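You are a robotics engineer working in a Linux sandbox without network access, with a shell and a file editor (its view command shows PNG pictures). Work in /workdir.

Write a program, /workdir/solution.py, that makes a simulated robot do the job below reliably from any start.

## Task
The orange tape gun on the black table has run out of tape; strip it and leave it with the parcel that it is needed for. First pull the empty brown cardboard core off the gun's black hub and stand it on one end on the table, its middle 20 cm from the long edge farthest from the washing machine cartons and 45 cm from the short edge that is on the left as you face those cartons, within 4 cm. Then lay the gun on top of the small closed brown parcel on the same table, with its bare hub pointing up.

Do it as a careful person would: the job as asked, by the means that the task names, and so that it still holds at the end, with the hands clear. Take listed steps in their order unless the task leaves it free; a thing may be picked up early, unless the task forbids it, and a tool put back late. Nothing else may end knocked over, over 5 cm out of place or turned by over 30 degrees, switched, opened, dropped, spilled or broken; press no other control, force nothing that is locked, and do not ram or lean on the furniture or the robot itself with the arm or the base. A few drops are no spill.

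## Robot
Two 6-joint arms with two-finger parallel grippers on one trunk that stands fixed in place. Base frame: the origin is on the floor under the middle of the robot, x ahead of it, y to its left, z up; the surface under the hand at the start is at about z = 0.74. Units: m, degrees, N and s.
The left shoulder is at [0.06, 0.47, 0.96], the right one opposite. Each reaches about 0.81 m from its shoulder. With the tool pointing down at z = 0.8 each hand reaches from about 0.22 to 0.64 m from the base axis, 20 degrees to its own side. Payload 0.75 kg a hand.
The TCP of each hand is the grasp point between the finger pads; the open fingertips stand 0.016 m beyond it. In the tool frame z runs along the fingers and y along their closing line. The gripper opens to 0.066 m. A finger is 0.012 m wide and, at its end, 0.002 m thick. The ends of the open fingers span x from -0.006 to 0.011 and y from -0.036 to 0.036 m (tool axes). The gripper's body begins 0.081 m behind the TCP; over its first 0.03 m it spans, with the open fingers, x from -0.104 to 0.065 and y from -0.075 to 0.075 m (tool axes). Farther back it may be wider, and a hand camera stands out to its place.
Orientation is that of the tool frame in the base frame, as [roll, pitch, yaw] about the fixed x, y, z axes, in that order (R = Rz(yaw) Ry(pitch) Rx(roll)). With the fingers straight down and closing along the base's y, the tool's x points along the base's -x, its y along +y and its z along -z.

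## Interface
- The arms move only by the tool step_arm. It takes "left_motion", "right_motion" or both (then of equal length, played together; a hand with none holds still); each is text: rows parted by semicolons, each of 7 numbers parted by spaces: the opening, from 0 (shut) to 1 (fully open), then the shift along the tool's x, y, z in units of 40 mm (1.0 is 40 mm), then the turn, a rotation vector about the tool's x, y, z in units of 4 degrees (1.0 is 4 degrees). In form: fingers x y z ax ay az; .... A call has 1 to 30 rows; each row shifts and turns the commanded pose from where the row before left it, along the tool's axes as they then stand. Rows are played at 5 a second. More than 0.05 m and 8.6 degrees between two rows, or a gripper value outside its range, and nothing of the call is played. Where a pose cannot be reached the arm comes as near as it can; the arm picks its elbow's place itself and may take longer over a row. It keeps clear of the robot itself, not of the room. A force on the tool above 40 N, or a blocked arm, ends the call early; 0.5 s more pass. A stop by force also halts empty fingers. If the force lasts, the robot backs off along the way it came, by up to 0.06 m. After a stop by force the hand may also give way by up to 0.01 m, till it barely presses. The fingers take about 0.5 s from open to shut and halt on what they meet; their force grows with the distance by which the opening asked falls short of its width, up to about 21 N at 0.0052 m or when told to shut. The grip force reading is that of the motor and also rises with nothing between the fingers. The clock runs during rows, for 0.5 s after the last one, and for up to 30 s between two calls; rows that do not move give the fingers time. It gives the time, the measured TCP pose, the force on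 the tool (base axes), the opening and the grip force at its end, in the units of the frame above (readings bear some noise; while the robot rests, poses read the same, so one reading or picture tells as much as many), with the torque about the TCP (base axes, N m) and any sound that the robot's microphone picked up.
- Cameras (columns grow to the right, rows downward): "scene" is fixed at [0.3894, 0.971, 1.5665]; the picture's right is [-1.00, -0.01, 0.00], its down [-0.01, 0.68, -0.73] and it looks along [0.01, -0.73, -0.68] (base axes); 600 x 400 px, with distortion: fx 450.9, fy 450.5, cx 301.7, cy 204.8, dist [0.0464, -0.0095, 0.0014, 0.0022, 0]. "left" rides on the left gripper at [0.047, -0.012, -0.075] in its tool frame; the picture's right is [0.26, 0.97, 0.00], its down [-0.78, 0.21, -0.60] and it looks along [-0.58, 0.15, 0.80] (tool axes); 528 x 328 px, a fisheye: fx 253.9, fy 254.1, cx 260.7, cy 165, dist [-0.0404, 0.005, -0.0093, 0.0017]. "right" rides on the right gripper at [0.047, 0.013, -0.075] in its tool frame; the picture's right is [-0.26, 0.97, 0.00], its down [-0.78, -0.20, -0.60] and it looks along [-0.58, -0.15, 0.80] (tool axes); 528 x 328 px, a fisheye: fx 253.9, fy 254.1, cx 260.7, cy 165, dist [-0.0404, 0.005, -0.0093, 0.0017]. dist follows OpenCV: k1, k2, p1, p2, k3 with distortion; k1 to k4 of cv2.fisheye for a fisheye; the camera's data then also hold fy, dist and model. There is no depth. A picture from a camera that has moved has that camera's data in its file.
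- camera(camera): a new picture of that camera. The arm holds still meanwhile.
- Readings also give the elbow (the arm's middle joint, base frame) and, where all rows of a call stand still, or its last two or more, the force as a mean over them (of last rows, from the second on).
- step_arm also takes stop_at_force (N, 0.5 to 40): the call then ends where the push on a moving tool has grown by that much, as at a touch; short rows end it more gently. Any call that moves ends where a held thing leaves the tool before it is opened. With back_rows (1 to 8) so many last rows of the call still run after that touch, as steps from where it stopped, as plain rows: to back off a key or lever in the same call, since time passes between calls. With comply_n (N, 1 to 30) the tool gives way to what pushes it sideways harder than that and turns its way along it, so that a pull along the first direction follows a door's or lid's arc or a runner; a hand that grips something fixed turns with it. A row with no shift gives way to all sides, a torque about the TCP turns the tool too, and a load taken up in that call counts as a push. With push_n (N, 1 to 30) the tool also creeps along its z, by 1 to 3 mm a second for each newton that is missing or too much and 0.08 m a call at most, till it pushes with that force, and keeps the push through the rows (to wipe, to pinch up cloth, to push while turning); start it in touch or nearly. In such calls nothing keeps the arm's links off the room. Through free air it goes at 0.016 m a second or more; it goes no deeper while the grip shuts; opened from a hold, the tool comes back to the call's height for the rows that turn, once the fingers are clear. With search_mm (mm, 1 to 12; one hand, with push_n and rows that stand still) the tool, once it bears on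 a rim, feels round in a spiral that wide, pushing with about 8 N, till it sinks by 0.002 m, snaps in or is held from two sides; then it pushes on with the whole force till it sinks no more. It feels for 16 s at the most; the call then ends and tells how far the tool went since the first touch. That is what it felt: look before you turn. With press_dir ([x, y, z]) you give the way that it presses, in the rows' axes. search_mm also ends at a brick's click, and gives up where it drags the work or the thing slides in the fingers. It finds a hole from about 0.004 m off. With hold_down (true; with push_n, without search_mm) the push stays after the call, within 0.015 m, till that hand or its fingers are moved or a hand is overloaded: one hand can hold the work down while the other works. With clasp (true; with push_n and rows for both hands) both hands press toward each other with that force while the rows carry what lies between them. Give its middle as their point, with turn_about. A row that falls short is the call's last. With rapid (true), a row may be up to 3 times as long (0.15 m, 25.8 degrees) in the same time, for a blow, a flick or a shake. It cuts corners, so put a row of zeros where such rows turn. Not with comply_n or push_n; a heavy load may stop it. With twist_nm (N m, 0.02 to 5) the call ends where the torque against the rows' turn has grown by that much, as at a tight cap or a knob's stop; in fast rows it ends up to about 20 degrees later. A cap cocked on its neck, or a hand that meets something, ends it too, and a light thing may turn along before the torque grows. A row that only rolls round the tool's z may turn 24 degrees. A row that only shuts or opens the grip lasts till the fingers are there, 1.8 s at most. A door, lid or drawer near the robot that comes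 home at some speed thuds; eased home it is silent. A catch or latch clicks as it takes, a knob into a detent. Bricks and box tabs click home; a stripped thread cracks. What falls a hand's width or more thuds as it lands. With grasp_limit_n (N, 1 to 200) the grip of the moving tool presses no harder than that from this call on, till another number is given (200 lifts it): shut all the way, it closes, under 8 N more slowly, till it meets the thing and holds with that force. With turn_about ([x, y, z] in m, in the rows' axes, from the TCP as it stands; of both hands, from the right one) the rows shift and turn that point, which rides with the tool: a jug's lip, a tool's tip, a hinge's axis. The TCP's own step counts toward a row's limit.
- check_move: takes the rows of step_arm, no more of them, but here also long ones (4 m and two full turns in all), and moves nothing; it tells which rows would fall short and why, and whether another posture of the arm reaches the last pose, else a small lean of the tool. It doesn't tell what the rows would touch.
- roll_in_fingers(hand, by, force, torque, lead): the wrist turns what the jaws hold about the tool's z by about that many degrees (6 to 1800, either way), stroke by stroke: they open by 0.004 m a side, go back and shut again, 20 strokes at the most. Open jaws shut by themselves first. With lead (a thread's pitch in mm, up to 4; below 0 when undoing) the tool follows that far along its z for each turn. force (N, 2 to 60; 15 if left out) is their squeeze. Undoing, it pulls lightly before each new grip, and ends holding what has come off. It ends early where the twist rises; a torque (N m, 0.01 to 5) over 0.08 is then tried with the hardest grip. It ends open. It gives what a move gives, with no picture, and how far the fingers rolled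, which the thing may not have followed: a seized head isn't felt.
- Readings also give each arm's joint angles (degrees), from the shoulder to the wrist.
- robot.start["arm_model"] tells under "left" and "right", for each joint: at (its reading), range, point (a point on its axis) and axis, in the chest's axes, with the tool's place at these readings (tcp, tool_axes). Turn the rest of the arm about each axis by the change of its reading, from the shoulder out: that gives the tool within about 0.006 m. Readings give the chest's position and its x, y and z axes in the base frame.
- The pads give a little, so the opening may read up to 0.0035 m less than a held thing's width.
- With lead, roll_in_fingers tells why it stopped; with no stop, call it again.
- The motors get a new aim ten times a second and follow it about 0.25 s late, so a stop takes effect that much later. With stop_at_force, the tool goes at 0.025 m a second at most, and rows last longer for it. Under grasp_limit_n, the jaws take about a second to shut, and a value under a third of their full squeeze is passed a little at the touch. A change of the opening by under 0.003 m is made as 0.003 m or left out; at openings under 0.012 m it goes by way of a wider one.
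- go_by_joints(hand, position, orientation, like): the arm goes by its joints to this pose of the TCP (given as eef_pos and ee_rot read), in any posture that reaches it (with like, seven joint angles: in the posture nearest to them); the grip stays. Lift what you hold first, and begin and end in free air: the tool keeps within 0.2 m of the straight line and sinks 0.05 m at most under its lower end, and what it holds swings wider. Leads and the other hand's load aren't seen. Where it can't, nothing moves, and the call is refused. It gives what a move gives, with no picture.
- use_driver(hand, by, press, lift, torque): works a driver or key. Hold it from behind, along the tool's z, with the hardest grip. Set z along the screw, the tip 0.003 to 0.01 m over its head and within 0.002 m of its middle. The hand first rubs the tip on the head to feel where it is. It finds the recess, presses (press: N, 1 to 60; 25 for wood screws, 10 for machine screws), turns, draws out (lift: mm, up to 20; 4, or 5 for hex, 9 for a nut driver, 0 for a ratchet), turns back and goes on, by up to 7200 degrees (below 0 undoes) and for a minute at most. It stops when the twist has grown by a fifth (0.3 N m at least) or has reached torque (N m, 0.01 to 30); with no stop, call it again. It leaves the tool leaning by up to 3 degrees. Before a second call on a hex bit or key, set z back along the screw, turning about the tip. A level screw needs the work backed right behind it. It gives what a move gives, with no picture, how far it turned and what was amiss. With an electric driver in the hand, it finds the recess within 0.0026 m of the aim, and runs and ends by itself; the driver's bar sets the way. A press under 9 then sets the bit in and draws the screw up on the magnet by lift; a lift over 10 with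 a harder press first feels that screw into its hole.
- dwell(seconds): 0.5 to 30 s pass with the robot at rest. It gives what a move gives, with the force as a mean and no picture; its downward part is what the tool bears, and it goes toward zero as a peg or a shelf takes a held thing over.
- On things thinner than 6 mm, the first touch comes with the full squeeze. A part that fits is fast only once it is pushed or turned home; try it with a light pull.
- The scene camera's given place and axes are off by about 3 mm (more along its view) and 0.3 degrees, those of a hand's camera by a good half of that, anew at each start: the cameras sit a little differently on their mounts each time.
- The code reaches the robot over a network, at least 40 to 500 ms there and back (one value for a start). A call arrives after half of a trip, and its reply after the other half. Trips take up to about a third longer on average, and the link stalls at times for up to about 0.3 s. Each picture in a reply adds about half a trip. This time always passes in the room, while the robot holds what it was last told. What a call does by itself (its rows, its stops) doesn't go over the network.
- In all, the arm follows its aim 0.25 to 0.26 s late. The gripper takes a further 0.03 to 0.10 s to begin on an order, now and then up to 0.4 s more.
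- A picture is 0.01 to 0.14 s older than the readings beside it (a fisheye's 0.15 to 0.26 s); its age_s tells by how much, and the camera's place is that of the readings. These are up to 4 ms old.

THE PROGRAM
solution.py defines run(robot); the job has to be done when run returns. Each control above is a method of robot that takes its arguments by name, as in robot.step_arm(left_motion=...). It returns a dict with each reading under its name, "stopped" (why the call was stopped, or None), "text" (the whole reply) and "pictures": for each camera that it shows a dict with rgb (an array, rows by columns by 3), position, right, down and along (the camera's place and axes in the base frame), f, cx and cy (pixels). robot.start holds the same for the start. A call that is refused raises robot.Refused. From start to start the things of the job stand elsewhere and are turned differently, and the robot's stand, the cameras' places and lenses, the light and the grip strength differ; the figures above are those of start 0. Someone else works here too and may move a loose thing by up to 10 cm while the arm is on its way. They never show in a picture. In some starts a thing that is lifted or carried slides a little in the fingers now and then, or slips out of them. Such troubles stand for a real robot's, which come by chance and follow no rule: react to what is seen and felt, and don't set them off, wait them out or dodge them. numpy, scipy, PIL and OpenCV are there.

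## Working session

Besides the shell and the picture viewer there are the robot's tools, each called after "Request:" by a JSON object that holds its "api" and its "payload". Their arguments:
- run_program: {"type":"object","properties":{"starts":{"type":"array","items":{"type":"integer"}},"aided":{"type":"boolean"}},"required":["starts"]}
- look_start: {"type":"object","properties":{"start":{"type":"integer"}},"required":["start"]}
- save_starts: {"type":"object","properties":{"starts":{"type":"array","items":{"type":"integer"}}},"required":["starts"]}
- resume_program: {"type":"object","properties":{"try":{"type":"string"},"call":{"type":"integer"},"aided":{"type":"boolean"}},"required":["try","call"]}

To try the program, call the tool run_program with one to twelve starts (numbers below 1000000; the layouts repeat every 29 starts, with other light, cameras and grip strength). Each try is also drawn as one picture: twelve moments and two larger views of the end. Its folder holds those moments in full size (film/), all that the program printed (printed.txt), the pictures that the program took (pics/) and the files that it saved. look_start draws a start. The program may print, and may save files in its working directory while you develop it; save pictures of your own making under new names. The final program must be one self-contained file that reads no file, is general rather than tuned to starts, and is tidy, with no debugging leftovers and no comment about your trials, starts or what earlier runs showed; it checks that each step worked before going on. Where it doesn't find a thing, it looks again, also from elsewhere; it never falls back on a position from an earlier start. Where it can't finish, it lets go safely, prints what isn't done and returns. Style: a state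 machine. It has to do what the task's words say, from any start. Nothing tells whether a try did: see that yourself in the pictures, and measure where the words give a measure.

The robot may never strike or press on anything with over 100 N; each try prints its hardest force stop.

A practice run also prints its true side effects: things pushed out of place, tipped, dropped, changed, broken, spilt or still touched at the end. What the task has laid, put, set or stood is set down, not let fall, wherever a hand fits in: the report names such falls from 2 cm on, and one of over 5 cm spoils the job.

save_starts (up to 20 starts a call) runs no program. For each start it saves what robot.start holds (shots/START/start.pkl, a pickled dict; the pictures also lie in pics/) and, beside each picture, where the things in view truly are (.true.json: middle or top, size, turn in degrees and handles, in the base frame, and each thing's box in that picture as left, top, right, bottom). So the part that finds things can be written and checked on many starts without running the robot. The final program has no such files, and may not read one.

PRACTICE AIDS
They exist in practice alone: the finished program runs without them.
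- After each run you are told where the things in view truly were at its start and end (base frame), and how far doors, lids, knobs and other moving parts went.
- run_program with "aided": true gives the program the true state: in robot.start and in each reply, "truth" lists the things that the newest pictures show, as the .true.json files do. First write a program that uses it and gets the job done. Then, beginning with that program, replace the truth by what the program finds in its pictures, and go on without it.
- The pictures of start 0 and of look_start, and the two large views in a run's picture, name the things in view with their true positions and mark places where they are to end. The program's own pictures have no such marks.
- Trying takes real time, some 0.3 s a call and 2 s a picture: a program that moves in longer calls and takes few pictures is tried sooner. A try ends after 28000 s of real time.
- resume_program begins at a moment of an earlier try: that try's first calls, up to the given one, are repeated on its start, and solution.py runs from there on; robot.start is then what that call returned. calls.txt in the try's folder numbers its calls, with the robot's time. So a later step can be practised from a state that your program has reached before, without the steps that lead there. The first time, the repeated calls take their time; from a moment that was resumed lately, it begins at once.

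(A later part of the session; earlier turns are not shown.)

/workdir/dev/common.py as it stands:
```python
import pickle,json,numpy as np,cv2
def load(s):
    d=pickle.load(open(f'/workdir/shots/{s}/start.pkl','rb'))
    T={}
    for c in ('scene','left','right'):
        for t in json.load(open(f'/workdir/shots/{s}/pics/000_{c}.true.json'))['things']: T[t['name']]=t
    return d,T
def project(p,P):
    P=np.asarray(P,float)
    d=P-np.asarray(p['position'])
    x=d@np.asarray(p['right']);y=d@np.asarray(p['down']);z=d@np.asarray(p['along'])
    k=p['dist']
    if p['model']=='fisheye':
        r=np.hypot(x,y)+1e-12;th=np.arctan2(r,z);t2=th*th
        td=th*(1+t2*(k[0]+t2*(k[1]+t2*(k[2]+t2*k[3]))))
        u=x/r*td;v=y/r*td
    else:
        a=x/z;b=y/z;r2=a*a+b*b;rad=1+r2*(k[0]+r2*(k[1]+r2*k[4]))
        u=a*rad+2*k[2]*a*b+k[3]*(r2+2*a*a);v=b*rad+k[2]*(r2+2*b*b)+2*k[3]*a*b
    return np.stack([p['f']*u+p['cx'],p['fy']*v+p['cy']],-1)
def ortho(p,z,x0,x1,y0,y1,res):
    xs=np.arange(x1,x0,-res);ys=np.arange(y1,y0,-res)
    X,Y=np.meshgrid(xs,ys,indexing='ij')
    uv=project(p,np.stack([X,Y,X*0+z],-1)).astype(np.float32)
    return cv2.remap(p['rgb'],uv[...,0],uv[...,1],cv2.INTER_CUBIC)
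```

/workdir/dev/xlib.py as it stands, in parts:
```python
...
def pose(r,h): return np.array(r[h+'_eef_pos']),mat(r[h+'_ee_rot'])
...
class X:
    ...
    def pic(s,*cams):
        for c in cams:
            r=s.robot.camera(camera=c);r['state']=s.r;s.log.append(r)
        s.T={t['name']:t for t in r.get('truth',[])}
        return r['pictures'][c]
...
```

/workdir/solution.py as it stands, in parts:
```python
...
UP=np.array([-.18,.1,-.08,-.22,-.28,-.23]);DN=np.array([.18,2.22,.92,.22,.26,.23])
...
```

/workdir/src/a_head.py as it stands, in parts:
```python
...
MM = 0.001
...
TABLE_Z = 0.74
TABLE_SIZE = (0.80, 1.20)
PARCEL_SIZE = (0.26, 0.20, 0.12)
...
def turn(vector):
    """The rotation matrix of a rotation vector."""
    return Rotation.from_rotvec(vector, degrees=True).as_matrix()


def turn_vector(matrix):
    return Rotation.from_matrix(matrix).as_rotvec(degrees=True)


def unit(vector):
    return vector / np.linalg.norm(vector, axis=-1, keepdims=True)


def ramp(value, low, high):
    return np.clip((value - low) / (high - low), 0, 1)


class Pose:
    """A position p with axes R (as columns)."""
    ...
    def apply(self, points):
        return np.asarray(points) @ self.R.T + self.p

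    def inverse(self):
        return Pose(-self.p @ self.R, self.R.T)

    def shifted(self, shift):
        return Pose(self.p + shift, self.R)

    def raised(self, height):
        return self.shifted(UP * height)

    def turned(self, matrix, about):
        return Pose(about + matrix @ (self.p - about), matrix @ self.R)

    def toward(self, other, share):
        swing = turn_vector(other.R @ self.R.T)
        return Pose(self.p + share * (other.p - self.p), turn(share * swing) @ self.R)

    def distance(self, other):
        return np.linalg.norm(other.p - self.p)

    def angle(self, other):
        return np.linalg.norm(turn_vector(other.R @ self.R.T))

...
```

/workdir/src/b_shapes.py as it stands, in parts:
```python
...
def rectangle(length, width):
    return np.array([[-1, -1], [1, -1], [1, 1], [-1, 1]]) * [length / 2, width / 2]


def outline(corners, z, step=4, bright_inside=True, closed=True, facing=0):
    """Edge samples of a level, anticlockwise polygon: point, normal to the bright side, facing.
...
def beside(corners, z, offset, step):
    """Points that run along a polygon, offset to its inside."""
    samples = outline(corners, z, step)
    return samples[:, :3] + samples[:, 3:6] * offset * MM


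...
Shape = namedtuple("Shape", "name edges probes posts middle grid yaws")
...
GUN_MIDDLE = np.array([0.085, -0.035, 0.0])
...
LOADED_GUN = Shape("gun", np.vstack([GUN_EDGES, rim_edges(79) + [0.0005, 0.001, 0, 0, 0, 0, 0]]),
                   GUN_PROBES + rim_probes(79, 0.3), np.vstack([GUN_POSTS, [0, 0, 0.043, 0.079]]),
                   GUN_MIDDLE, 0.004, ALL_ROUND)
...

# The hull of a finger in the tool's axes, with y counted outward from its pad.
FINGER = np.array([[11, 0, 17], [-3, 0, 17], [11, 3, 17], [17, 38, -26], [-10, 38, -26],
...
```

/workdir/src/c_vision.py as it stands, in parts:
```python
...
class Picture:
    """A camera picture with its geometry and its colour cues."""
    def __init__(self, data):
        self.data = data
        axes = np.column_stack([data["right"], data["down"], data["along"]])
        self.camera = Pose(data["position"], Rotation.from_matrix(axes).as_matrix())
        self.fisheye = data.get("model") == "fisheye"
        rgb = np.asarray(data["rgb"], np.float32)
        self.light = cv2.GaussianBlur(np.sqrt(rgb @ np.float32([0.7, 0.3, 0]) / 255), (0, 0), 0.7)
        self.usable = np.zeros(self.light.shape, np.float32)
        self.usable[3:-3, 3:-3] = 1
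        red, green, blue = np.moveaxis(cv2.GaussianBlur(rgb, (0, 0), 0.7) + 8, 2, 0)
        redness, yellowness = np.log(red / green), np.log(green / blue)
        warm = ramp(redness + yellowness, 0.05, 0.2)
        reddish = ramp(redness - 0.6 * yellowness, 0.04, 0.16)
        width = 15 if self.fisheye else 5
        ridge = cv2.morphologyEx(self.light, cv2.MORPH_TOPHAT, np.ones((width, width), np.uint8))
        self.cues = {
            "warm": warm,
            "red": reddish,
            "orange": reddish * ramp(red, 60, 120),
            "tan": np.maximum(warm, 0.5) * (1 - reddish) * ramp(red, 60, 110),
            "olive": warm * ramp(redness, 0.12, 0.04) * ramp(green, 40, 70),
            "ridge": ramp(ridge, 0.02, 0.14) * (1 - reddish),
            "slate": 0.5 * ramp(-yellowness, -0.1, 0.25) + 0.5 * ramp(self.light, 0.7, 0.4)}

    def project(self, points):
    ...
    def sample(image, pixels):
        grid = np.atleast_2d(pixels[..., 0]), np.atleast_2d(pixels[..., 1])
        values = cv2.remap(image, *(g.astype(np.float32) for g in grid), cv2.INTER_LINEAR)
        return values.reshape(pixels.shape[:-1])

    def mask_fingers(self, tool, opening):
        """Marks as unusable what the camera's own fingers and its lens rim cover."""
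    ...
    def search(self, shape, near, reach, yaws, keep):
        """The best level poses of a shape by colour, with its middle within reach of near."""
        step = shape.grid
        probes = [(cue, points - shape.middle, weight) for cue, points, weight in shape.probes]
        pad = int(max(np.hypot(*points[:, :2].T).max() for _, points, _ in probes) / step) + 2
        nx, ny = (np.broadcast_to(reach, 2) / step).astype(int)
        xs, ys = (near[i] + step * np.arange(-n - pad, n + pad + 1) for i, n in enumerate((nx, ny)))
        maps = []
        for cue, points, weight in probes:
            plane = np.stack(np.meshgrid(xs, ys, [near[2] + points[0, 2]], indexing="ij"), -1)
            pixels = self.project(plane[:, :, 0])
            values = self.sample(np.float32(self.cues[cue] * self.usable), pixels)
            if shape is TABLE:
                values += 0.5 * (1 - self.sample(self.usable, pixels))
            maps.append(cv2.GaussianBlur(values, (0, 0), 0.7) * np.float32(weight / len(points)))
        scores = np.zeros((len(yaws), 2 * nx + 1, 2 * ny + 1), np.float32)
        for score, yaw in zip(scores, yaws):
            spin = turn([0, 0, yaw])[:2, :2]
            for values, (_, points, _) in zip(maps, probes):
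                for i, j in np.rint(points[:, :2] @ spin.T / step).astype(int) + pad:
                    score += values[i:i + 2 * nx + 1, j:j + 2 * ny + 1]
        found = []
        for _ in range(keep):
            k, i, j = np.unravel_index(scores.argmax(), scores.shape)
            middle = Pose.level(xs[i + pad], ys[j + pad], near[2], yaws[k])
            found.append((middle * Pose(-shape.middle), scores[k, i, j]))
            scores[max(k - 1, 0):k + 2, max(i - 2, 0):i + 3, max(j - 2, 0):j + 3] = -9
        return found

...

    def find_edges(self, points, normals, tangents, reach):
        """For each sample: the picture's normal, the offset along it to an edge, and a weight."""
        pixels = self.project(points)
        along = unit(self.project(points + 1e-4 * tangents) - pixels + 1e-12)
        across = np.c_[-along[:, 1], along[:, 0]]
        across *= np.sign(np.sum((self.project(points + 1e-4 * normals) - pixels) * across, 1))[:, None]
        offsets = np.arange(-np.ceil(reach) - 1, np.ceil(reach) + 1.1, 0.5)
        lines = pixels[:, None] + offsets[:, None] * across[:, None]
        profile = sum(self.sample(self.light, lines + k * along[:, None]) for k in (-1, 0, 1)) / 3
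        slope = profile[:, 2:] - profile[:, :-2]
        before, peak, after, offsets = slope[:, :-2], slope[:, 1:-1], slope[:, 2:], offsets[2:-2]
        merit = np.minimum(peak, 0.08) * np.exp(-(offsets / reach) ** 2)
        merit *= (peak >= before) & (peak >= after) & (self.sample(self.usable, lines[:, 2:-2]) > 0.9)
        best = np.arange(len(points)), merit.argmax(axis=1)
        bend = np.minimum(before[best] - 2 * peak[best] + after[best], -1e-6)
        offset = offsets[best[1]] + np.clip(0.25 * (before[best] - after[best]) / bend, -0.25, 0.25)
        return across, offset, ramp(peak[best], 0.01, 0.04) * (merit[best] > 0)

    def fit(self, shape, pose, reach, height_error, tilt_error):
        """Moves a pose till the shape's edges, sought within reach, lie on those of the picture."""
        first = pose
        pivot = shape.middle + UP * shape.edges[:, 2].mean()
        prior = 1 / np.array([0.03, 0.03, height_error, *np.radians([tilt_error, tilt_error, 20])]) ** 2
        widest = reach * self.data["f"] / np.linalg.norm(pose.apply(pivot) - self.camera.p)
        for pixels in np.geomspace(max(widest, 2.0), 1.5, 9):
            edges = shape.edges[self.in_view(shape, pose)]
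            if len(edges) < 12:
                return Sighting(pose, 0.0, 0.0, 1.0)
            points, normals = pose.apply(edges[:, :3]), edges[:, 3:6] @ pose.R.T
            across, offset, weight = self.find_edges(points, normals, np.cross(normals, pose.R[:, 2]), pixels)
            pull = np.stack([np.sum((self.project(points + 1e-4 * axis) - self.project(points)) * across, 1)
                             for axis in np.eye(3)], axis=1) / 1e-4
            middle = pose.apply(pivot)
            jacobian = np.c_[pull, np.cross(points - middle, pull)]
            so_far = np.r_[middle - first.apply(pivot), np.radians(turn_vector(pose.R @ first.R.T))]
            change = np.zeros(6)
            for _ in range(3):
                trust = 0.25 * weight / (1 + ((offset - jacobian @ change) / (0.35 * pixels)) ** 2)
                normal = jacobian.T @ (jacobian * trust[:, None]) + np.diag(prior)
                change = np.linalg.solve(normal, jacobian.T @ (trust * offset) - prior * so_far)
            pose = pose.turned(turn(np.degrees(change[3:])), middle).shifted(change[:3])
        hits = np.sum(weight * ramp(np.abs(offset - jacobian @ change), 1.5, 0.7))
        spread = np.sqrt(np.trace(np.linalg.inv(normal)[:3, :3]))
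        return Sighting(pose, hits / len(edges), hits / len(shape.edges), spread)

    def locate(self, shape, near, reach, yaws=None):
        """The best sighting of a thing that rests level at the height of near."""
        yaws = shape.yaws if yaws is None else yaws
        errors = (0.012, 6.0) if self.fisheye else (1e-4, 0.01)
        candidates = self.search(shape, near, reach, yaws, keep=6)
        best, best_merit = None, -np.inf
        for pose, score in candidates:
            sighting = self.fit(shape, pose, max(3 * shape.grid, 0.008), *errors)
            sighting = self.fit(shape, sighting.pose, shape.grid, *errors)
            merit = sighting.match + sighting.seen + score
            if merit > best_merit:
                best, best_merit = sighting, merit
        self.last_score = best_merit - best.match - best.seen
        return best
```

View /workdir/dev/z.png

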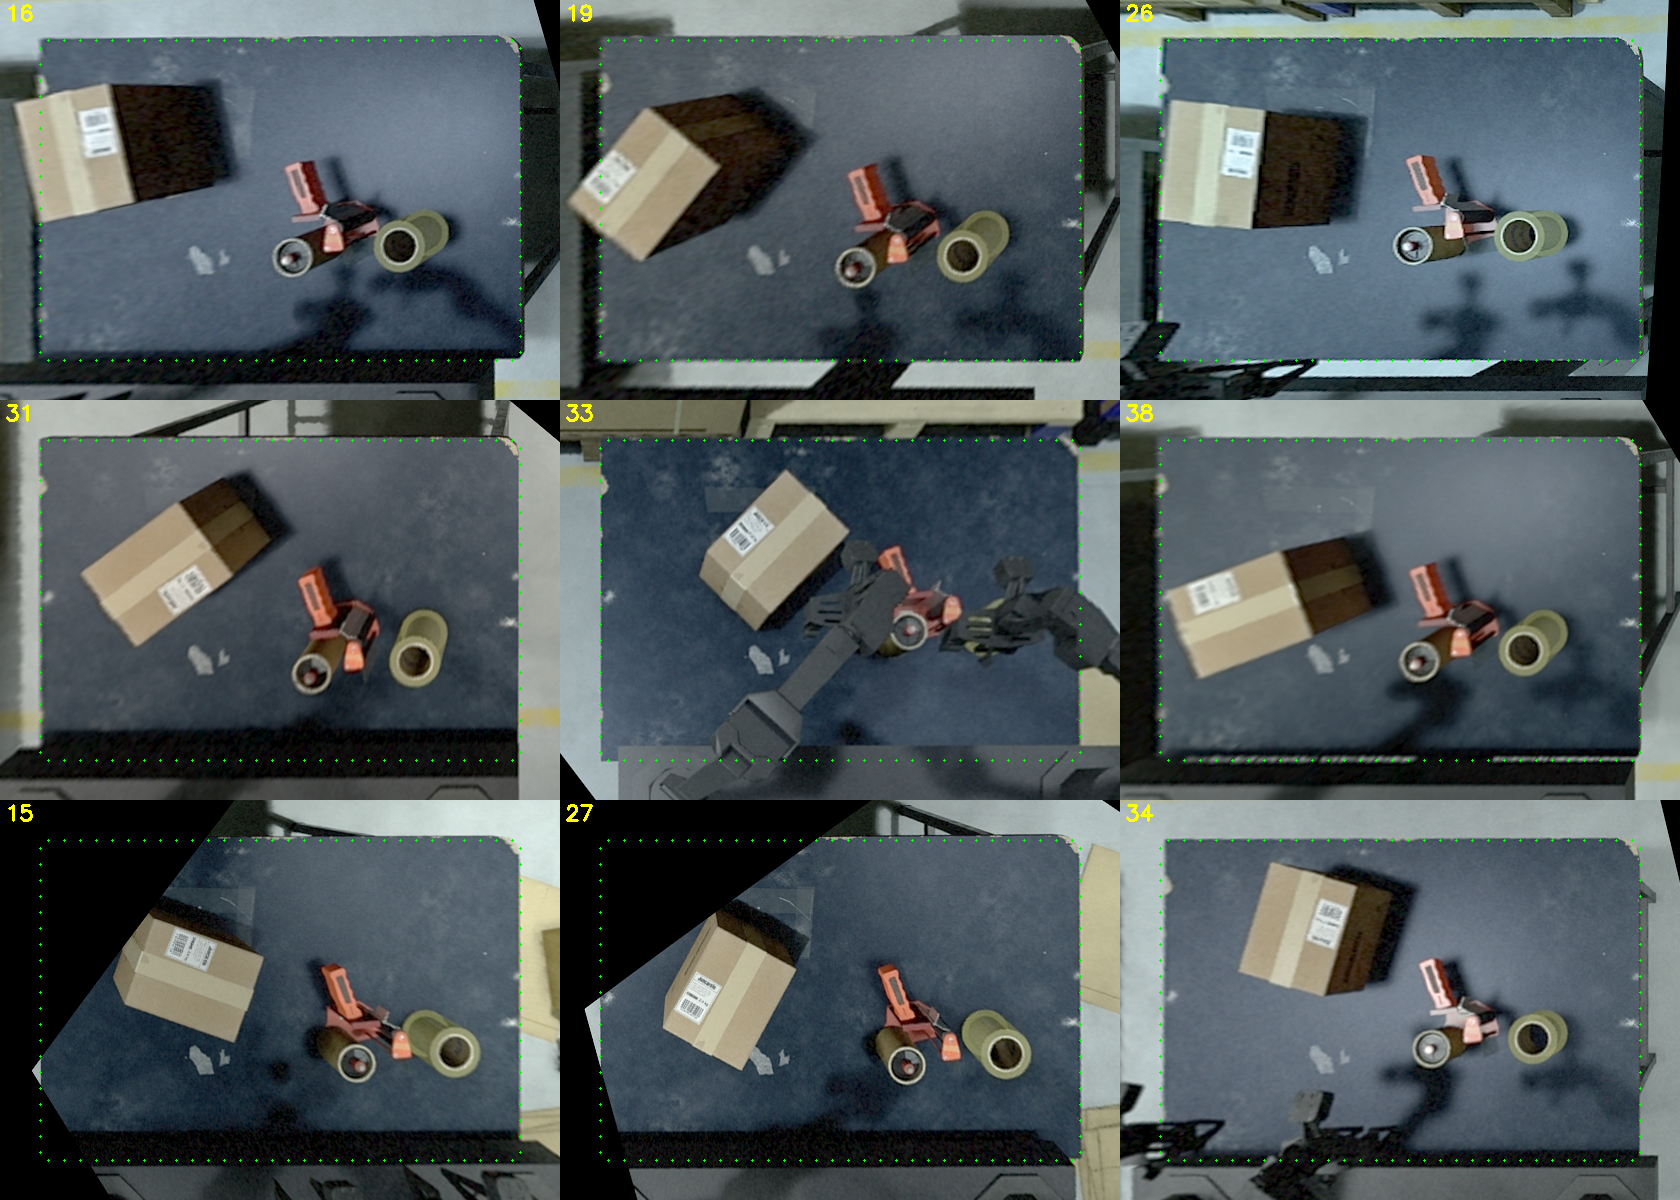

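```bash
cd /workdir; python3 - <<'E'
import re
s=open('src/c_vision.py').read()
s=s.replace('''            "slate": 0.5 * ramp(-yellowness, -0.1, 0.25) + 0.5 * ramp(self.light, 0.7, 0.4)}''','''            "slate": ramp(-yellowness, -0.05, 0.22)}''')
s=s.replace('''        values = cv2.remap(image, *(g.astype(np.float32) for g in grid), cv2.INTER_LINEAR)''','''        values = cv2.remap(image, *(g.astype(np.float32) for g in grid), cv2.INTER_LINEAR,
                           borderMode=cv2.BORDER_REPLICATE)''')
s=s.replace('''            pixels = self.project(plane[:, :, 0])
            values = self.sample(np.float32(self.cues[cue] * self.usable), pixels)
            if shape is TABLE:
                values += 0.5 * (1 - self.sample(self.usable, pixels))
''','''            image = self.cues[cue] if shape is TABLE else self.cues[cue] * self.usable
            values = self.sample(np.float32(image), self.project(plane[:, :, 0]))
''')
s=s.replace("def find_edges(self, points, normals, tangents, reach):","def find_edges(self, points, normals, tangents, reach, either_way):")
s=s.replace('''        slope = profile[:, 2:] - profile[:, :-2]
''','''        slope = profile[:, 2:] - profile[:, :-2]
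        slope = np.abs(slope) if either_way else slope
''')
s=s.replace('''            across, offset, weight = self.find_edges(points, normals, np.cross(normals, pose.R[:, 2]), pixels)
''','''            tangents = np.cross(normals, pose.R[:, 2])
            across, offset, weight = self.find_edges(points, normals, tangents, pixels, shape is TABLE)
''')
s=s.replace("max(3 * shape.grid, 0.008)","max(2 * shape.grid, 0.012 if self.fisheye else 0.008)")
open('src/c_vision.py','w').write(s)
s=open('src/b_shapes.py').read()
a=s.index('BOARD =');b=s.index('# The hull of a finger')
s=s[:a]+'''# The table's edge next to the robot is left out: the robot's stand often hides it.
BOARD = rectangle(*np.array(TABLE_SIZE) / MM)
BOARD_EDGE = outline(BOARD, 0, 35, closed=False)
TABLE = Shape("table",
              np.vstack([outline(BOARD, 0, 20, False, closed=False, facing=-1),
                         outline(BOARD, -18, 20, False, closed=False, facing=1)]),
              [("slate", BOARD_EDGE[:, :3] + 0.012 * BOARD_EDGE[:, 3:6], 2.0),
               ("slate", BOARD_EDGE[:, :3] - 0.012 * BOARD_EDGE[:, 3:6], -2.0),
               ("slate", beside(BOARD, 0, 80, 120), 0.5)],
              np.zeros((0, 4)), np.zeros(3), 0.006, np.arange(-30, 30.5, 1.0))

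'''+s[b:]
open('src/b_shapes.py','w').write(s)
E
cat > dev/t_table.py <<'E'
import sys,time,os; sys.path.insert(0,'dev')
from common import load
exec(''.join(open('src/'+f).read() for f in('a_head.py','b_shapes.py','c_vision.py')))
np.set_printoptions(precision=0,suppress=True,linewidth=160)
o=[]
for s in sorted(int(a) for a in os.listdir('shots')):
    d,T=load(s);t0=time.time();pic=Picture(d['pictures']['scene'])
    O=np.array(T['orange gun brake knob']['pivot']);tab=O+[.103,.128,0]
    g=pic.locate(LOADED_GUN,O+GUN_MIDDLE,.03).pose.p-O
    r=pic.locate(TABLE,[.6,0,TABLE_Z],[.25,.35]);e=(r.pose.apply([-.2,.15,0])-(tab+[-.2,.15,0])-g)[:2]*1000
    o.append('%2d %3.0f %3.0f %4.1f m%.2f s%.2f c%.2f'%(s,*e,r.pose.yaw,r.match,r.seen,pic.last_score))
for i in range(0,len(o),4): print(' | '.join(o[i:i+4]))
E
python3 dev/t_table.py
```

```text
 0   8  -0  0.0 m0.92 s0.46 c1.71 |  1   9   1  0.2 m0.91 s0.45 c1.54 |  2  11   1  0.1 m0.89 s0.45 c1.56 |  3   9  -1  0.1 m0.89 s0.44 c1.13
 4  10   1 -0.3 m0.94 s0.47 c1.51 |  5  13   9 -0.4 m0.68 s0.27 c1.08 |  6   8   3 -0.0 m0.67 s0.34 c1.45 |  7   9  -1  0.1 m0.84 s0.28 c1.25
 8   0  -3  0.8 m0.81 s0.27 c1.37 |  9  12  -0 -0.1 m0.92 s0.46 c1.60 | 10   5   2  0.1 m0.93 s0.37 c1.42 | 11   6   5 -0.3 m0.90 s0.45 c1.48
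12  10   1 -0.0 m0.88 s0.44 c1.56 | 13   7   4  0.1 m0.67 s0.34 c1.36 | 14   4   1 -0.2 m0.82 s0.41 c1.50 | 15   6   1  0.3 m0.89 s0.25 c1.11
16   8   7  0.4 m0.85 s0.42 c1.40 | 17   5  -4  0.3 m0.64 s0.32 c1.44 | 18  13  -8  0.0 m0.76 s0.27 c1.40 | 19  10  -2  0.1 m0.88 s0.44 c1.28
20   1   7 -0.3 m0.76 s0.26 c1.18 | 21   7   2  0.2 m0.81 s0.41 c1.14 | 22   8   1 -0.0 m0.82 s0.41 c1.68 | 23   9   0 -0.1 m0.93 s0.46 c1.51
24  11   0  0.0 m0.72 s0.36 c1.55 | 25   7   1  0.2 m0.85 s0.25 c1.16 | 26   7   2  0.0 m0.89 s0.45 c1.71 | 27   4  -1  0.3 m0.94 s0.26 c1.28
28   8   1  0.2 m0.73 s0.37 c1.48 | 29  10  -1  0.4 m0.75 s0.38 c1.65 | 30   5  -2  0.3 m0.65 s0.32 c1.13 | 31   2   6 -0.2 m0.90 s0.45 c1.22
32   8   1  0.1 m0.87 s0.43 c1.47 | 33   8  -1  0.0 m0.74 s0.37 c1.72 | 34   4   2  0.1 m0.59 s0.30 c1.36 | 35   8   1 -0.2 m0.90 s0.45 c1.50
36   9   3 -0.2 m0.76 s0.26 c1.39 | 37   6   2  0.3 m0.90 s0.33 c1.54 | 38   8   4  0.1 m0.89 s0.45 c1.37 | 39   8   0  0.2 m0.89 s0.44 c1.52
```

Request:
{"api": "save_starts", "payload": {"starts": [40,41,42,43,44,45,46,47,48,49,50,51,52,53,54,55,56,57,58,59]}}

```text
shots/40: start.pkl, pics/000_scene.true.json, pics/000_right.true.json, pics/000_left.true.json
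shots/41: start.pkl, pics/000_scene.true.json, pics/000_right.true.json, pics/000_left.true.json
shots/42: start.pkl, pics/000_scene.true.json, pics/000_right.true.json, pics/000_left.true.json
shots/43: start.pkl, pics/000_scene.true.json, pics/000_right.true.json, pics/000_left.true.json
shots/44: start.pkl, pics/000_scene.true.json, pics/000_right.true.json, pics/000_left.true.json
shots/45: start.pkl, pics/000_scene.true.json, pics/000_right.true.json, pics/000_left.true.json
shots/46: start.pkl, pics/000_scene.true.json, pics/000_right.true.json, pics/000_left.true.json
shots/47: start.pkl, pics/000_scene.true.json, pics/000_right.true.json, pics/000_left.true.json
shots/48: start.pkl, pics/000_scene.true.json, pics/000_right.true.json, pics/000_left.true.json
shots/49: start.pkl, pics/000_scene.true.json, pics/000_right.true.json, pics/000_left.true.json
shots/50: start.pkl, pics/000_scene.true.json, pics/000_right.true.json, pics/000_left.true.json
shots/51: start.pkl, pics/000_scene.true.json, pics/000_right.true.json, pics/000_left.true.json
shots/52: start.pkl, pics/000_scene.true.json, pics/000_right.true.json, pics/000_left.true.json
shots/53: start.pkl, pics/000_scene.true.json, pics/000_right.true.json, pics/000_left.true.json
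shots/54: start.pkl, pics/000_scene.true.json, pics/000_right.true.json, pics/000_left.true.json
shots/55: start.pkl, pics/000_scene.true.json, pics/000_right.true.json, pics/000_left.true.json
shots/56: start.pkl, pics/000_scene.true.json, pics/000_right.true.json, pics/000_left.true.json
shots/57: start.pkl, pics/000_scene.true.json, pics/000_right.true.json, pics/000_left.true.json
shots/58: start.pkl, pics/000_scene.true.json, pics/000_right.true.json, pics/000_left.true.json
shots/59: start.pkl, pics/000_scene.true.json, pics/000_right.true.json, pics/000_left.true.json
```

```bash
cd /workdir; sed -i 's/TABLE_SIZE = (0.80, 1.20)/TABLE_SIZE = (0.81, 1.20)/' src/a_head.py; sed -i 's/\.103,\.128/.108,.128/; s/\[-\.2,\.15,0\]/[-.205,.15,0]/g' dev/t_table.py; python3 dev/t_table.py | tail -6
cat > dev/t_hand.py <<'E'
import sys,time; sys.path.insert(0,'dev')
from common import load
import pickle
exec(''.join(open('src/'+f).read() for f in('a_head.py','b_shapes.py','c_vision.py')))
np.set_printoptions(precision=1,suppress=True,linewidth=160)
def tool(r,h): return Pose(r[h+'_eef_pos'],Rotation.from_euler('xyz',r[h+'_ee_rot'],degrees=True).as_matrix())
def go(tag,p,t,w,O):
    t0=time.time();pic=Picture(p);pic.mask_fingers(t,w)
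    r=pic.locate(LOADED_GUN,O+GUN_MIDDLE,.14);C=r.pose.righting;q=r.pose.turned(C,t.p)
    print(tag,'tilt',turn_vector(C)[:2],'err',(q.p-O)*1000,'yaw %.1f m%.2f s%.2f sp%.1f c%.2f t%.1f'%(q.yaw,r.match,r.seen,r.spread*1000,pic.last_score,time.time()-t0))
for s in range(0,60,3):
    d,T=load(s);go(s,d['pictures']['right'],tool(d,'right'),.066,np.array(T['orange gun brake knob']['pivot']))
log=pickle.load(open('runs/004_start1/log.pkl','rb'))
for c in log[1:9:2]: go('c',c['pictures']['right'],tool(c['state'],'right'),c['state']['right_width'],np.array([.397,-.128,.74]))
E
python3 dev/t_hand.py
```

```text
36  -1   4 -0.2 m0.75 s0.26 c1.36 | 37  -4   2  0.4 m0.89 s0.32 c1.52 | 38  -2   4  0.1 m0.87 s0.44 c1.37 | 39  -2   0  0.2 m0.88 s0.44 c1.51
40 -12   2  0.2 m0.97 s0.25 c1.17 | 41   0   4  0.2 m0.75 s0.37 c1.63 | 42  -2   4 -0.3 m0.81 s0.40 c1.50 | 43  -2  -1  0.2 m0.92 s0.32 c1.27
44   0  -0 -0.2 m0.89 s0.45 c1.56 | 45  -2   1  0.1 m0.93 s0.47 c1.56 | 46  -1   2 -0.1 m0.62 s0.31 c1.41 | 47  -7  -2  0.4 m0.76 s0.27 c1.31
48  -2  -0  0.2 m0.88 s0.30 c1.48 | 49  -2  -0  0.1 m0.92 s0.33 c1.46 | 50  -1   2  0.1 m0.93 s0.47 c1.60 | 51  -2   1 -0.0 m0.80 s0.40 c1.03
52  -2  -1  0.1 m0.90 s0.22 c0.73 | 53  -3   0  0.1 m0.89 s0.30 c1.45 | 54  -4   5  0.1 m0.72 s0.36 c1.17 | 55  -3   3  0.2 m0.94 s0.47 c1.50
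56  -3   3 -0.0 m0.85 s0.43 c1.11 | 57  -4   5 -0.0 m0.77 s0.26 c1.09 | 58  -2   1  0.0 m0.91 s0.45 c1.64 | 59   0   2 -0.3 m0.89 s0.45 c1.32
0 tilt [ 0.5 -2.4] err [-6.1 -2.8  1.7] yaw -2.3 m0.80 s0.71 sp2.6 c0.89 t0.6
3 tilt [-1.5 -0.7] err [ 0.3 -0.2  2.9] yaw -3.1 m0.88 s0.82 sp1.5 c0.94 t0.6
6 tilt [4.2 1.9] err [-2.8 11.4 -3.3] yaw 1.2 m0.75 s0.68 sp2.7 c0.94 t0.6
9 tilt [-1.4 -2.4] err [-4.8 -4.4  2.7] yaw -2.7 m0.83 s0.72 sp1.9 c0.78 t0.6
12 tilt [1.1 1.2] err [0.5 1.5 1.4] yaw -2.0 m0.87 s0.80 sp1.8 c0.90 t0.6
15 tilt [ 1.3 -1.7] err [0.8 4.6 0.5] yaw 2.6 m0.87 s0.73 sp1.7 c0.64 t0.5
18 tilt [-0.2 -1.3] err [-5.5  0.1  0.7] yaw -2.4 m0.81 s0.73 sp2.1 c0.93 t0.6
21 tilt [3.2 1.3] err [2.7 0.  0. ] yaw 1.5 m0.88 s0.70 sp1.7 c0.72 t0.6
24 tilt [-1.5 -1.5] err [-6.2  3.7  4.7] yaw -0.9 m0.80 s0.69 sp2.2 c0.96 t0.6
27 tilt [2.4 1. ] err [-2.2  8.   1.4] yaw -0.8 m0.72 s0.66 sp2.7 c0.97 t0.6
30 tilt [-0.3 -2. ] err [-4.9 -2.2 -0.4] yaw -0.9 m0.80 s0.69 sp1.8 c0.79 t0.6
33 tilt [ 1.7 -2. ] err [ 1.7  0.6 -1.2] yaw 2.4 m0.89 s0.78 sp1.7 c0.82 t0.6
36 tilt [1.8 2.6] err [-5.3  7.8  4.2] yaw -0.4 m0.78 s0.71 sp1.6 c0.90 t0.6
39 tilt [-0.6 -1.2] err [-3.1 -0.5  1.2] yaw -1.6 m0.88 s0.78 sp1.6 c0.89 t0.6
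42 tilt [2.3 2.4] err [-3.   9.2  1.4] yaw 1.0 m0.85 s0.73 sp2.7 c0.87 t0.6
45 tilt [4.6 4. ] err [ 3.   4.3 -4.6] yaw 0.3 m0.86 s0.73 sp2.1 c0.65 t0.6
48 tilt [ 2.8 -3.2] err [-4.3 -0.4 -0.5] yaw -1.5 m0.71 s0.59 sp4.6 c0.82 t0.6
51 tilt [-0.  -1.7] err [7.8 0.2 2.3] yaw -5.3 m0.93 s0.62 sp1.9 c0.68 t0.6
54 tilt [-1.2 -1.2] err [-3.5  4.3 -1.6] yaw -1.1 m0.87 s0.76 sp2.2 c0.91 t0.6
57 tilt [ 1.8 -0.5] err [-0.2 -6.2  1.8] yaw -1.8 m0.88 s0.77 sp1.8 c0.78 t0.6
c tilt [-0.7 -2.1] err [-4.4 -0.9  2. ] yaw -1.4 m0.79 s0.47 sp0.7 c0.36 t0.6
c tilt [-0.9 -1.8] err [  13.3 -236.3   -6. ] yaw 60.5 m0.65 s0.17 sp5.6 c0.25 t0.5
c tilt [-0.8 -2. ] err [  12.6 -235.    -5. ] yaw 56.6 m0.65 s0.19 sp6.3 c0.31 t0.6
c tilt [-0.9 -2.1] err [  13.  -234.2   -4.4] yaw 49.7 m0.63 s0.21 sp5.6 c0.31 t0.6
```

```bash
cd /workdir; cat > src/d_arm.py <<'E'
# ---------------------------------------------------------------- the arms

UPPER_ARM, FOREARM, HAND, ELBOW_BEND = 0.3059, 0.300, 0.1998, 11.31
FULL_OPENING = 0.066
FINGERTIP = np.array([0.0045, 0.0, 0.016])
JOINT_RANGE = np.array([[-170, -100, 18, -170, 6, -172], [170, 67, 175, 170, 123, 172]])
# Where each joint comes to rest, relative to its command, after moving up or down its scale.
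REST_RISING = np.array([-0.18, 0.10, -0.08, -0.22, -0.28, -0.23])
REST_FALLING = np.array([0.18, 2.22, 0.92, 0.22, 0.26, 0.23])

# Balls (x, y, z, radius) that fill the hand; for a finger, y counts outward from its pad.
FINGER_BALLS = np.array([(4, 3, 9, 6), (2, 8, -5, 11), (11, 13, -25, 14), (-11, 13, -25, 14),
                         (0, 20, -52, 22)]) * MM
BODY_BALLS = np.array([(0, -48, -85, 28), (0, 0, -85, 30), (0, 48, -85, 28), (48, 0, -88, 22),
                       (-45, 0, -112, 20), (-80, 0, -108, 30), (0, 0, -130, 35), (0, 0, -165, 35),
                       (0, 0, -200, 38)]) * MM


def hand_balls(tool, opening):
    fingers = [(FINGER_BALLS + [0, opening / 2, 0, 0]) * [1, side, 1, 1] for side in (1, -1)]
    balls = np.vstack(fingers + [BODY_BALLS])
    return np.c_[tool.apply(balls[:, :3]), balls[:, 3]]


def fingertips_at(point, down, closing):
    """The tool pose that has the fingertips at point, with the given z and y axes."""
    axes = np.column_stack([np.cross(closing, down), closing, down])
    return Pose(point - axes @ FINGERTIP, axes)


class Arm:
    """One arm: its kinematics, and moves that make up for the play in its joints."""

    def __init__(self, robot, side, readings):
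        self.robot, self.side, self.readings = robot, side, readings
        self.shoulder = np.array([0.06, 0.47 if side == "left" else -0.47, 0.96])
        self.lean = np.eye(3)  # turns the tool's axes as read into its axes as seen
        self.rest = (REST_RISING + REST_FALLING) / 2
        self.opening = FULL_OPENING

    @property
    def read_pose(self):
        axes = Rotation.from_euler("xyz", self.readings[self.side + "_ee_rot"], degrees=True)
        return Pose(self.readings[self.side + "_eef_pos"], axes.as_matrix())

    @property
    def tool(self):
        pose = self.read_pose
        return Pose(pose.p, self.lean @ pose.R)

    @property
    def width(self):
        return self.readings[self.side + "_width"]

    def joints(self, tool):
        """The joint angles for a tool pose, with the elbow up and the wrist bent down."""
        axes = self.lean.T @ tool.R
        x, y, z = tool.p - HAND * axes[:, 2] - self.shoulder
        span = np.sqrt(x * x + y * y + z * z)
        heading, slope = np.degrees([np.arctan2(y, x), np.arctan2(np.hypot(x, y), z)])
        upper, lower = (np.degrees(np.arccos(np.clip((a * a + span * span - b * b) / (2 * a * span), -1, 1)))
                        for a, b in ((UPPER_ARM, FOREARM), (FOREARM, UPPER_ARM)))
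        forearm = Rotation.from_euler("ZY", [heading, slope + lower], degrees=True).as_matrix()
        wrist = Rotation.from_matrix(forearm.T @ axes).as_euler("ZYZ", degrees=True)
        return np.r_[heading, slope - upper - ELBOW_BEND, upper + lower + ELBOW_BEND, wrist]

    def links(self, joints):
        """The elbow, the wrist and the tool's pose at the given joint angles."""
        upper, forearm = (Rotation.from_euler("ZY", [joints[0], pitch], degrees=True).as_matrix()
                          for pitch in (joints[1] + ELBOW_BEND, joints[1] + joints[2]))
        elbow = self.shoulder + UPPER_ARM * upper[:, 2]
        wrist = elbow + FOREARM * forearm[:, 2]
        axes = forearm @ Rotation.from_euler("ZYZ", joints[3:], degrees=True).as_matrix()
        return elbow, wrist, Pose(wrist + HAND * axes[:, 2], self.lean @ axes)

    def slack(self, tool):
        """How many degrees the joints keep from their limits; below zero it is out of reach."""
        joints = self.joints(tool)
        return min((joints - JOINT_RANGE[0]).min(), (JOINT_RANGE[1] - joints).min())

    def balls(self, tool=None, opening=None):
        """Balls that fill the hand and the forearm."""
        tool = tool or self.tool
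        elbow, wrist, _ = self.links(self.joints(tool))
        forearm = np.c_[np.linspace(elbow, wrist, 6)[:-1], np.full(5, 0.04)]
        return np.vstack([hand_balls(tool, self.width if opening is None else opening), forearm])

    def play(self, rows, **options):
        """Plays rows; False if they were stopped early."""
        for first in range(0, len(rows), 30):
            text = ";".join(" ".join(f"{value:.4f}" for value in [self.opening / FULL_OPENING, *row])
                            for row in rows[first:first + 30])
            self.readings.update(self.robot.step_arm(**{self.side + "_motion": text}, **options))
            if self.readings["stopped"]:
                return False
        return True

    def follow(self, path):
        """Moves through joint angles, leading each joint by what it lags in its direction."""
        anchor = self.joints(self.tool)
        command = self.links(anchor - self.rest)[2]
        rows = []
        for joints in path:
            moved = np.abs(joints - anchor) > 0.08
            self.rest = np.where(moved, np.where(joints > anchor, REST_RISING, REST_FALLING), self.rest)
            anchor = np.where(moved, joints, anchor)
            start, end = command, self.links(joints - self.rest)[2]
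            count = int(max(start.distance(end) / 0.045, start.angle(end) / 8)) + 1
            for share in np.arange(1, count + 1) / count:
                target = start.toward(end, share)
                axes = self.lean.T @ command.R
                rows.append(np.r_[(target.p - command.p) @ axes / 0.04,
                                  turn_vector(command.R.T @ target.R) / 4])
                command = target
        return self.play(rows)

    def move(self, *targets, pace=0.02):
        """Moves the tool on straight lines through the targets, pace at a time."""
        path, start = [], self.tool
        for end in targets:
            count = max(2, int(max(start.distance(end) / pace, start.angle(end) / 5)) + 1)
            path += [self.joints(start.toward(end, share)) for share in np.arange(1, count + 1) / count]
            start = end
        return self.follow(path)

    def settle(self, target, pace=0.02, within=0.0015):
        """Moves to the target and makes up for what is left."""
        for _ in range(3):
            if not self.move(target, pace=pace):
                return False
            if self.tool.distance(target) < within:
                break
        return True

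    def swing_path(self, target):
        start, end = self.joints(self.tool), self.joints(target)
        count = int(max(self.tool.distance(target) / 0.025, np.abs(end - start).max() / 7)) + 2
        return start + np.arange(1, count + 1)[:, None] / count * (end - start)

    def swing(self, target):
        """Moves to the target with all joints turning evenly."""
        return self.follow(self.swing_path(target))

    def set_opening(self, opening, **options):
        self.opening = opening
        return self.play([np.zeros(6)] * 2, **options)


E
cat > dev/e4.py <<'E'
import pickle
np.set_printoptions(precision=1,suppress=True,linewidth=160)
WALL_NORMAL=unit(np.array([.995,.1,0]))
def wall_grip(y,z,lean,sign):
    tip=np.array([86-0.1*(y+25),y,z])*MM
    return fingertips_at(tip,turn(WALL_NORMAL*lean)@-UP,sign*WALL_NORMAL)
def rim_grip(phi,z,sign,r=0.040):
    e=turn([0,0,phi])[:,0]
    return fingertips_at(e*r+UP*z,-UP,sign*e)
def run(robot):
    rd=dict(robot.start);L,R=Arm(robot,'left',rd),Arm(robot,'right',rd);log=[robot.start]
    def snap(a):
        c=robot.camera(camera=a.side if a else 'scene');c['state']=dict(rd);log.append(c)
        T={t['name']:t for t in c['truth']}
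        print('  TR',len(log)-1,[(T[n]['centre'],T[n].get('tilt')) for n in('empty tape core','orange tape gun') if n in T])
        p=Picture(list(c['pictures'].values())[0])
        if a: p.camera=p.camera.turned(a.lean,a.tool.p);p.mask_fingers(a.tool,a.width)
        return p
    def look(a,g,level=True,wide=True):
        p=snap(a)
        s=p.locate(LOADED_GUN,g.apply(GUN_MIDDLE),.04,g.yaw+np.arange(-15,16,5)) if wide else p.fit(LOADED_GUN,g,.01,.012,6)
        q=s.pose
        if level: C=q.righting;q=q.turned(C,a.tool.p);a.lean=C@a.lean
        print('look',a.side,q.p*1000,'yaw %.1f tilt %.1f m%.2f s%.2f sp%.1f'%(q.yaw,s.pose.tilt,s.match,s.seen,s.spread*1000))
        return q
    def st(t,a,tg): print(t,(a.tool.p-tg.p)*1000,'F',np.array(rd[a.side+'_contact_force']),'w',a.width,rd['stopped'])
    g=Picture(robot.start['pictures']['scene']).locate(LOADED_GUN,[.55,-.1,TABLE_Z],.3).pose
    H=wall_grip(-22,57,30,-1)
    R.opening=.034
    print(R.joints(g*H),(g*H).R[:,0])
    R.swing((g*H).raised(.07));g=look(R,g)
    R.settle((g*H).raised(.03));g=look(R,g,wide=False)
    R.settle(g*H,pace=.008);st('at',R,g*H)
    R.set_opening(0);st('shut',R,g*H);g=look(R,g,False,False);G=R.tool.inverse()*g
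    t0=R.tool
    R.settle(t0.raised(.025),pace=.008,within=.003);st('lift',R,t0.raised(.025));look(R,R.tool*G,False,False)
    t1=t0.shifted([-.02,.07,0])
    R.move(t1.raised(.025));R.move(t1.raised(-.008),pace=.006);st('down',R,t1);g=look(R,R.tool*G,False,False)
    P=rim_grip(80,.0705,1);P2=rim_grip(80,.0705,-1)
    print(L.joints(g*P),L.joints(g*P2))
    L.opening=.018
    L.swing((g*P).raised(.08));st('above',L,(g*P).raised(.08));g=look(L,g)
    L.settle((g*P).raised(.03));g=look(L,g,wide=False)
    L.settle((g*P).raised(.012),pace=.006);L.move(g*P,pace=.004);st('at',L,g*P);look(L,g,False,False)
    L.set_opening(0);st('shut',L,g*P);snap(L);snap(None)
    t=L.tool
    for z in(6,12,20,30,45,60,75,95):
        L.move(t.raised(z*MM),pace=.005);st('pull %d'%z,L,t.raised(z*MM));snap(L)
    snap(None)
    pickle.dump(log,open('log.pkl','wb'))
E
cat src/[a-d]_*.py dev/e4.py > solution.py
```

```text
(no output)
```

Request:
{"api": "run_program", "payload": {"starts": [3], "aided": true}}

```text
start 3: the program ran to its end; ended at 52 s after 45 calls; force stops 1, the hardest at 40 N; side effects: tape gun is still touched; picture: runs/008_start3/film.png
truly, at the start (base frame, m): empty tape core middle [0.397, -0.077, 0.783], turned 60.0 degrees; packing table top [0.505, 0.05, 0.74], turned -90.0 degrees; orange tape gun middle [0.487, -0.116, 0.782], turned -90.0 degrees; parcel middle [0.544, 0.205, 0.8], turned 50.0 degrees; orange gun brake knob middle [0.397, -0.078, 0.823], turned to 0.0 degrees (shut 0.0, open 180.0); orange gun hub middle [0.397, -0.079, 0.777], turned to -0.0 degrees (shut 0.0, open 360.0); orange gun wiper middle [0.396, -0.196, 0.782], turned to 0.0 degrees (shut -20.0, open 50.0); orange gun roller middle [0.461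, -0.176, 0.782], turned to -0.0 degrees (shut 0.0, open 360.0); orange gun tape guide middle [0.488, -0.158, 0.786], turned to -0.2 degrees (shut 0.0, open 38.0); clear tape roll middle [0.418, -0.312, 0.776], turned -165.0 degrees
truly, at the end (base frame, m): empty tape core middle [0.376, -0.011, 0.802], turned 61.0 degrees; orange tape gun middle [0.464, -0.05, 0.783], turned -90.0 degrees; parcel middle [0.544, 0.205, 0.8], turned 50.0 degrees; orange gun tape guide middle [0.466, -0.092, 0.788], turned to -0.2 degrees (shut 0.0, open 38.0); orange gun roller middle [0.439, -0.11, 0.791], turned to -0.1 degrees (shut 0.0, open 360.0); orange gun brake knob middle [0.385, -0.011, 0.841], turned to 0.0 degrees (shut 0.0, open 180.0); orange gun hub spring middle [0.391, 0.017, 0.793], slid to 0.0016 (shut 0.0, open 0.004); orange gun hub middle [0.375, -0.013, 0.797], turned to -0.0 degrees (shut 0.0, open 360.0); orange gun wiper middle [0.375, -0.13, 0.806], turned to -0.0 degrees (shut -20.0, open 50.0); clear tape roll middle [0.418, -0.312, 0.776], turned -165.0 degrees
truly, parts that move: orange gun brake knob turns from 0 (shut) to 180 (open) degrees: 0 at the start, 0 to 0 on the way, 0 at the end; orange gun hub turns from 0 (shut) to 360 (open) degrees: -0 at the start, -0 to -0 on the way, -0 at the end; orange gun wiper turns from -20 (shut) to 50 (open) degrees: 0 at the start, 0 to 0 on the way, -0 at the end; orange gun roller turns from 0 (shut) to 360 (open) degrees: -0 at the start, -0.1 to -0 on the way, -0.1 at the end; orange gun tape guide turns from 0 (shut) to 38 (open) degrees: -0.2 at the start, -0.2 to -0.2 on the way, -0.2 at the end; orange gun hub spring slides from 0 (shut) to 4 (open) mm: 1.6 at the start, 1.6 to 1.6 on the way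, 1.6 at the end
.3] yaw -3.2 tilt 0.0 m0.86 s0.48 sp0.6
at [0.5 0.7 1.3] F [4.8 4.5 7.3] w 0.0342 None
shut [-1.2  0.5  1.6] F [0.5 2.  6.6] w 0.0125 None
  TR 3 [([0.394, -0.078, 0.788], 3), ([0.483, -0.117, 0.783], 3)]
look right [394.3 -73.5 748.1] yaw -3.6 tilt 3.5 m0.72 s0.26 sp0.7
lift [0.  1.3 0.3] F [  0.4  -0.2 -14.5] w 0.0125 None
  TR 4 [([0.394, -0.075, 0.814], 3), ([0.483, -0.114, 0.808], 3)]
look right [394.9 -70.4 774.3] yaw -3.1 tilt 3.5 m0.63 s0.21 sp0.8
down [-0.6  2.   3.4] F [-16.  -14.1   8.5] w 0.0128 None
  TR 5 [([0.371, -0.009, 0.801], 13), ([0.459, -0.046, 0.783], 13)]
look right [375.1  -0.2 757.1] yaw -8.6 tilt 8.1 m0.31 s0.14 sp1.1
[-48.7  50.2  53.1  -7.5  80.  -28.6] [-49.2  48.1  56.9  -7.6  78.2 151.2]
above [ 0.3  1.6 -6.2] F [-21.7  22.5  -4.9] w 0.0183 None
  TR 6 [([0.371, -0.008, 0.802], 13), ([0.459, -0.046, 0.783], 13)]
look left [383.7 -25.9 737.9] yaw 3.5 tilt 7.4 m0.55 s0.20 sp2.4
  TR 7 [([0.375, -0.011, 0.802], 13), ([0.463, -0.05, 0.783], 13)]
look left [391.2 -21.2 738.9] yaw 0.9 tilt 3.3 m0.58 s0.18 sp1.2
at [ 1.2 -7.3 54.7] F [-8.2  4.2 21.5] w 0.0183 None
  TR 8 [([0.376, -0.011, 0.802], 13), ([0.463, -0.05, 0.783], 13)]
look left [392.3 -22.4 738.9] yaw 0.9 tilt 0.3 m0.66 s0.27 sp1.2
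shut [ 0.5 -6.6 54.6] F [-17.7  16.3  18.4] w 0.0 None
  TR 9 [([0.376, -0.011, 0.802], 13), ([0.463, -0.05, 0.783], 13)]
  TR 10 [([0.376, -0.011, 0.802], 13), ([0.464, -0.05, 0.783], 13)]
pull 6 [-2.   2.3 -5.5] F [ 11.7 -18.4  11. ] w 0.0 None
  TR 11 [([0.376, -0.011, 0.802], 13), ([0.464, -0.05, 0.783], 13)]
pull 12 [ -1.6   5.2 -10.5] F [-12.9  12.4   0.2] w 0.0 None
  TR 12 [([0.376, -0.011, 0.802], 13), ([0.464, -0.05, 0.783], 13)]
pull 20 [ 3.5  1.7 -3.3] F [-6.2  9.3  0.3] w 0.0 None
  TR 13 [([0.376, -0.011, 0.802], 13), ([0.464, -0.05, 0.783], 13)]
pull 30 [ -0.4   0.8 -12.8] F [ 7.6 -8.3 -0.5] w 0.0 None
  TR 14 [([0.376, -0.011, 0.802], 13), ([0.464, -0.05, 0.783], 13)]
pull 45 [-0.5  0.   2.7] F [-10.5  12.9  -7.9] w 0.0 None
  TR 15 [([0.376, -0.011, 0.802], 13), ([0.464, -0.05, 0.783], 13)]
pull 60 [-1.5  0.2 -8.2] F [-20.1  22.9  -6.1] w 0.0 None
  TR 16 [([0.376, -0.011, 0.802], 13), ([0.464, -0.05, 0.783], 13)]
pull 75 [-0.9 -0.9 -0.9] F [-10.8  12.6  -0.9] w 0.0 None
  TR 17 [([0.376, -0.011, 0.802], 13), ([0.464, -0.05, 0.783], 13)]
pull 95 [-0.6  5.2  0.3] F [ 1.7 -2.8 -4.9] w 0.0 None
  TR 18 [([0.376, -0.011, 0.802], 13), ([0.464, -0.05, 0.783], 13)]
  TR 19 [([0.376, -0.011, 0.802], 13), ([0.464, -0.05, 0.783], 13)]
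```

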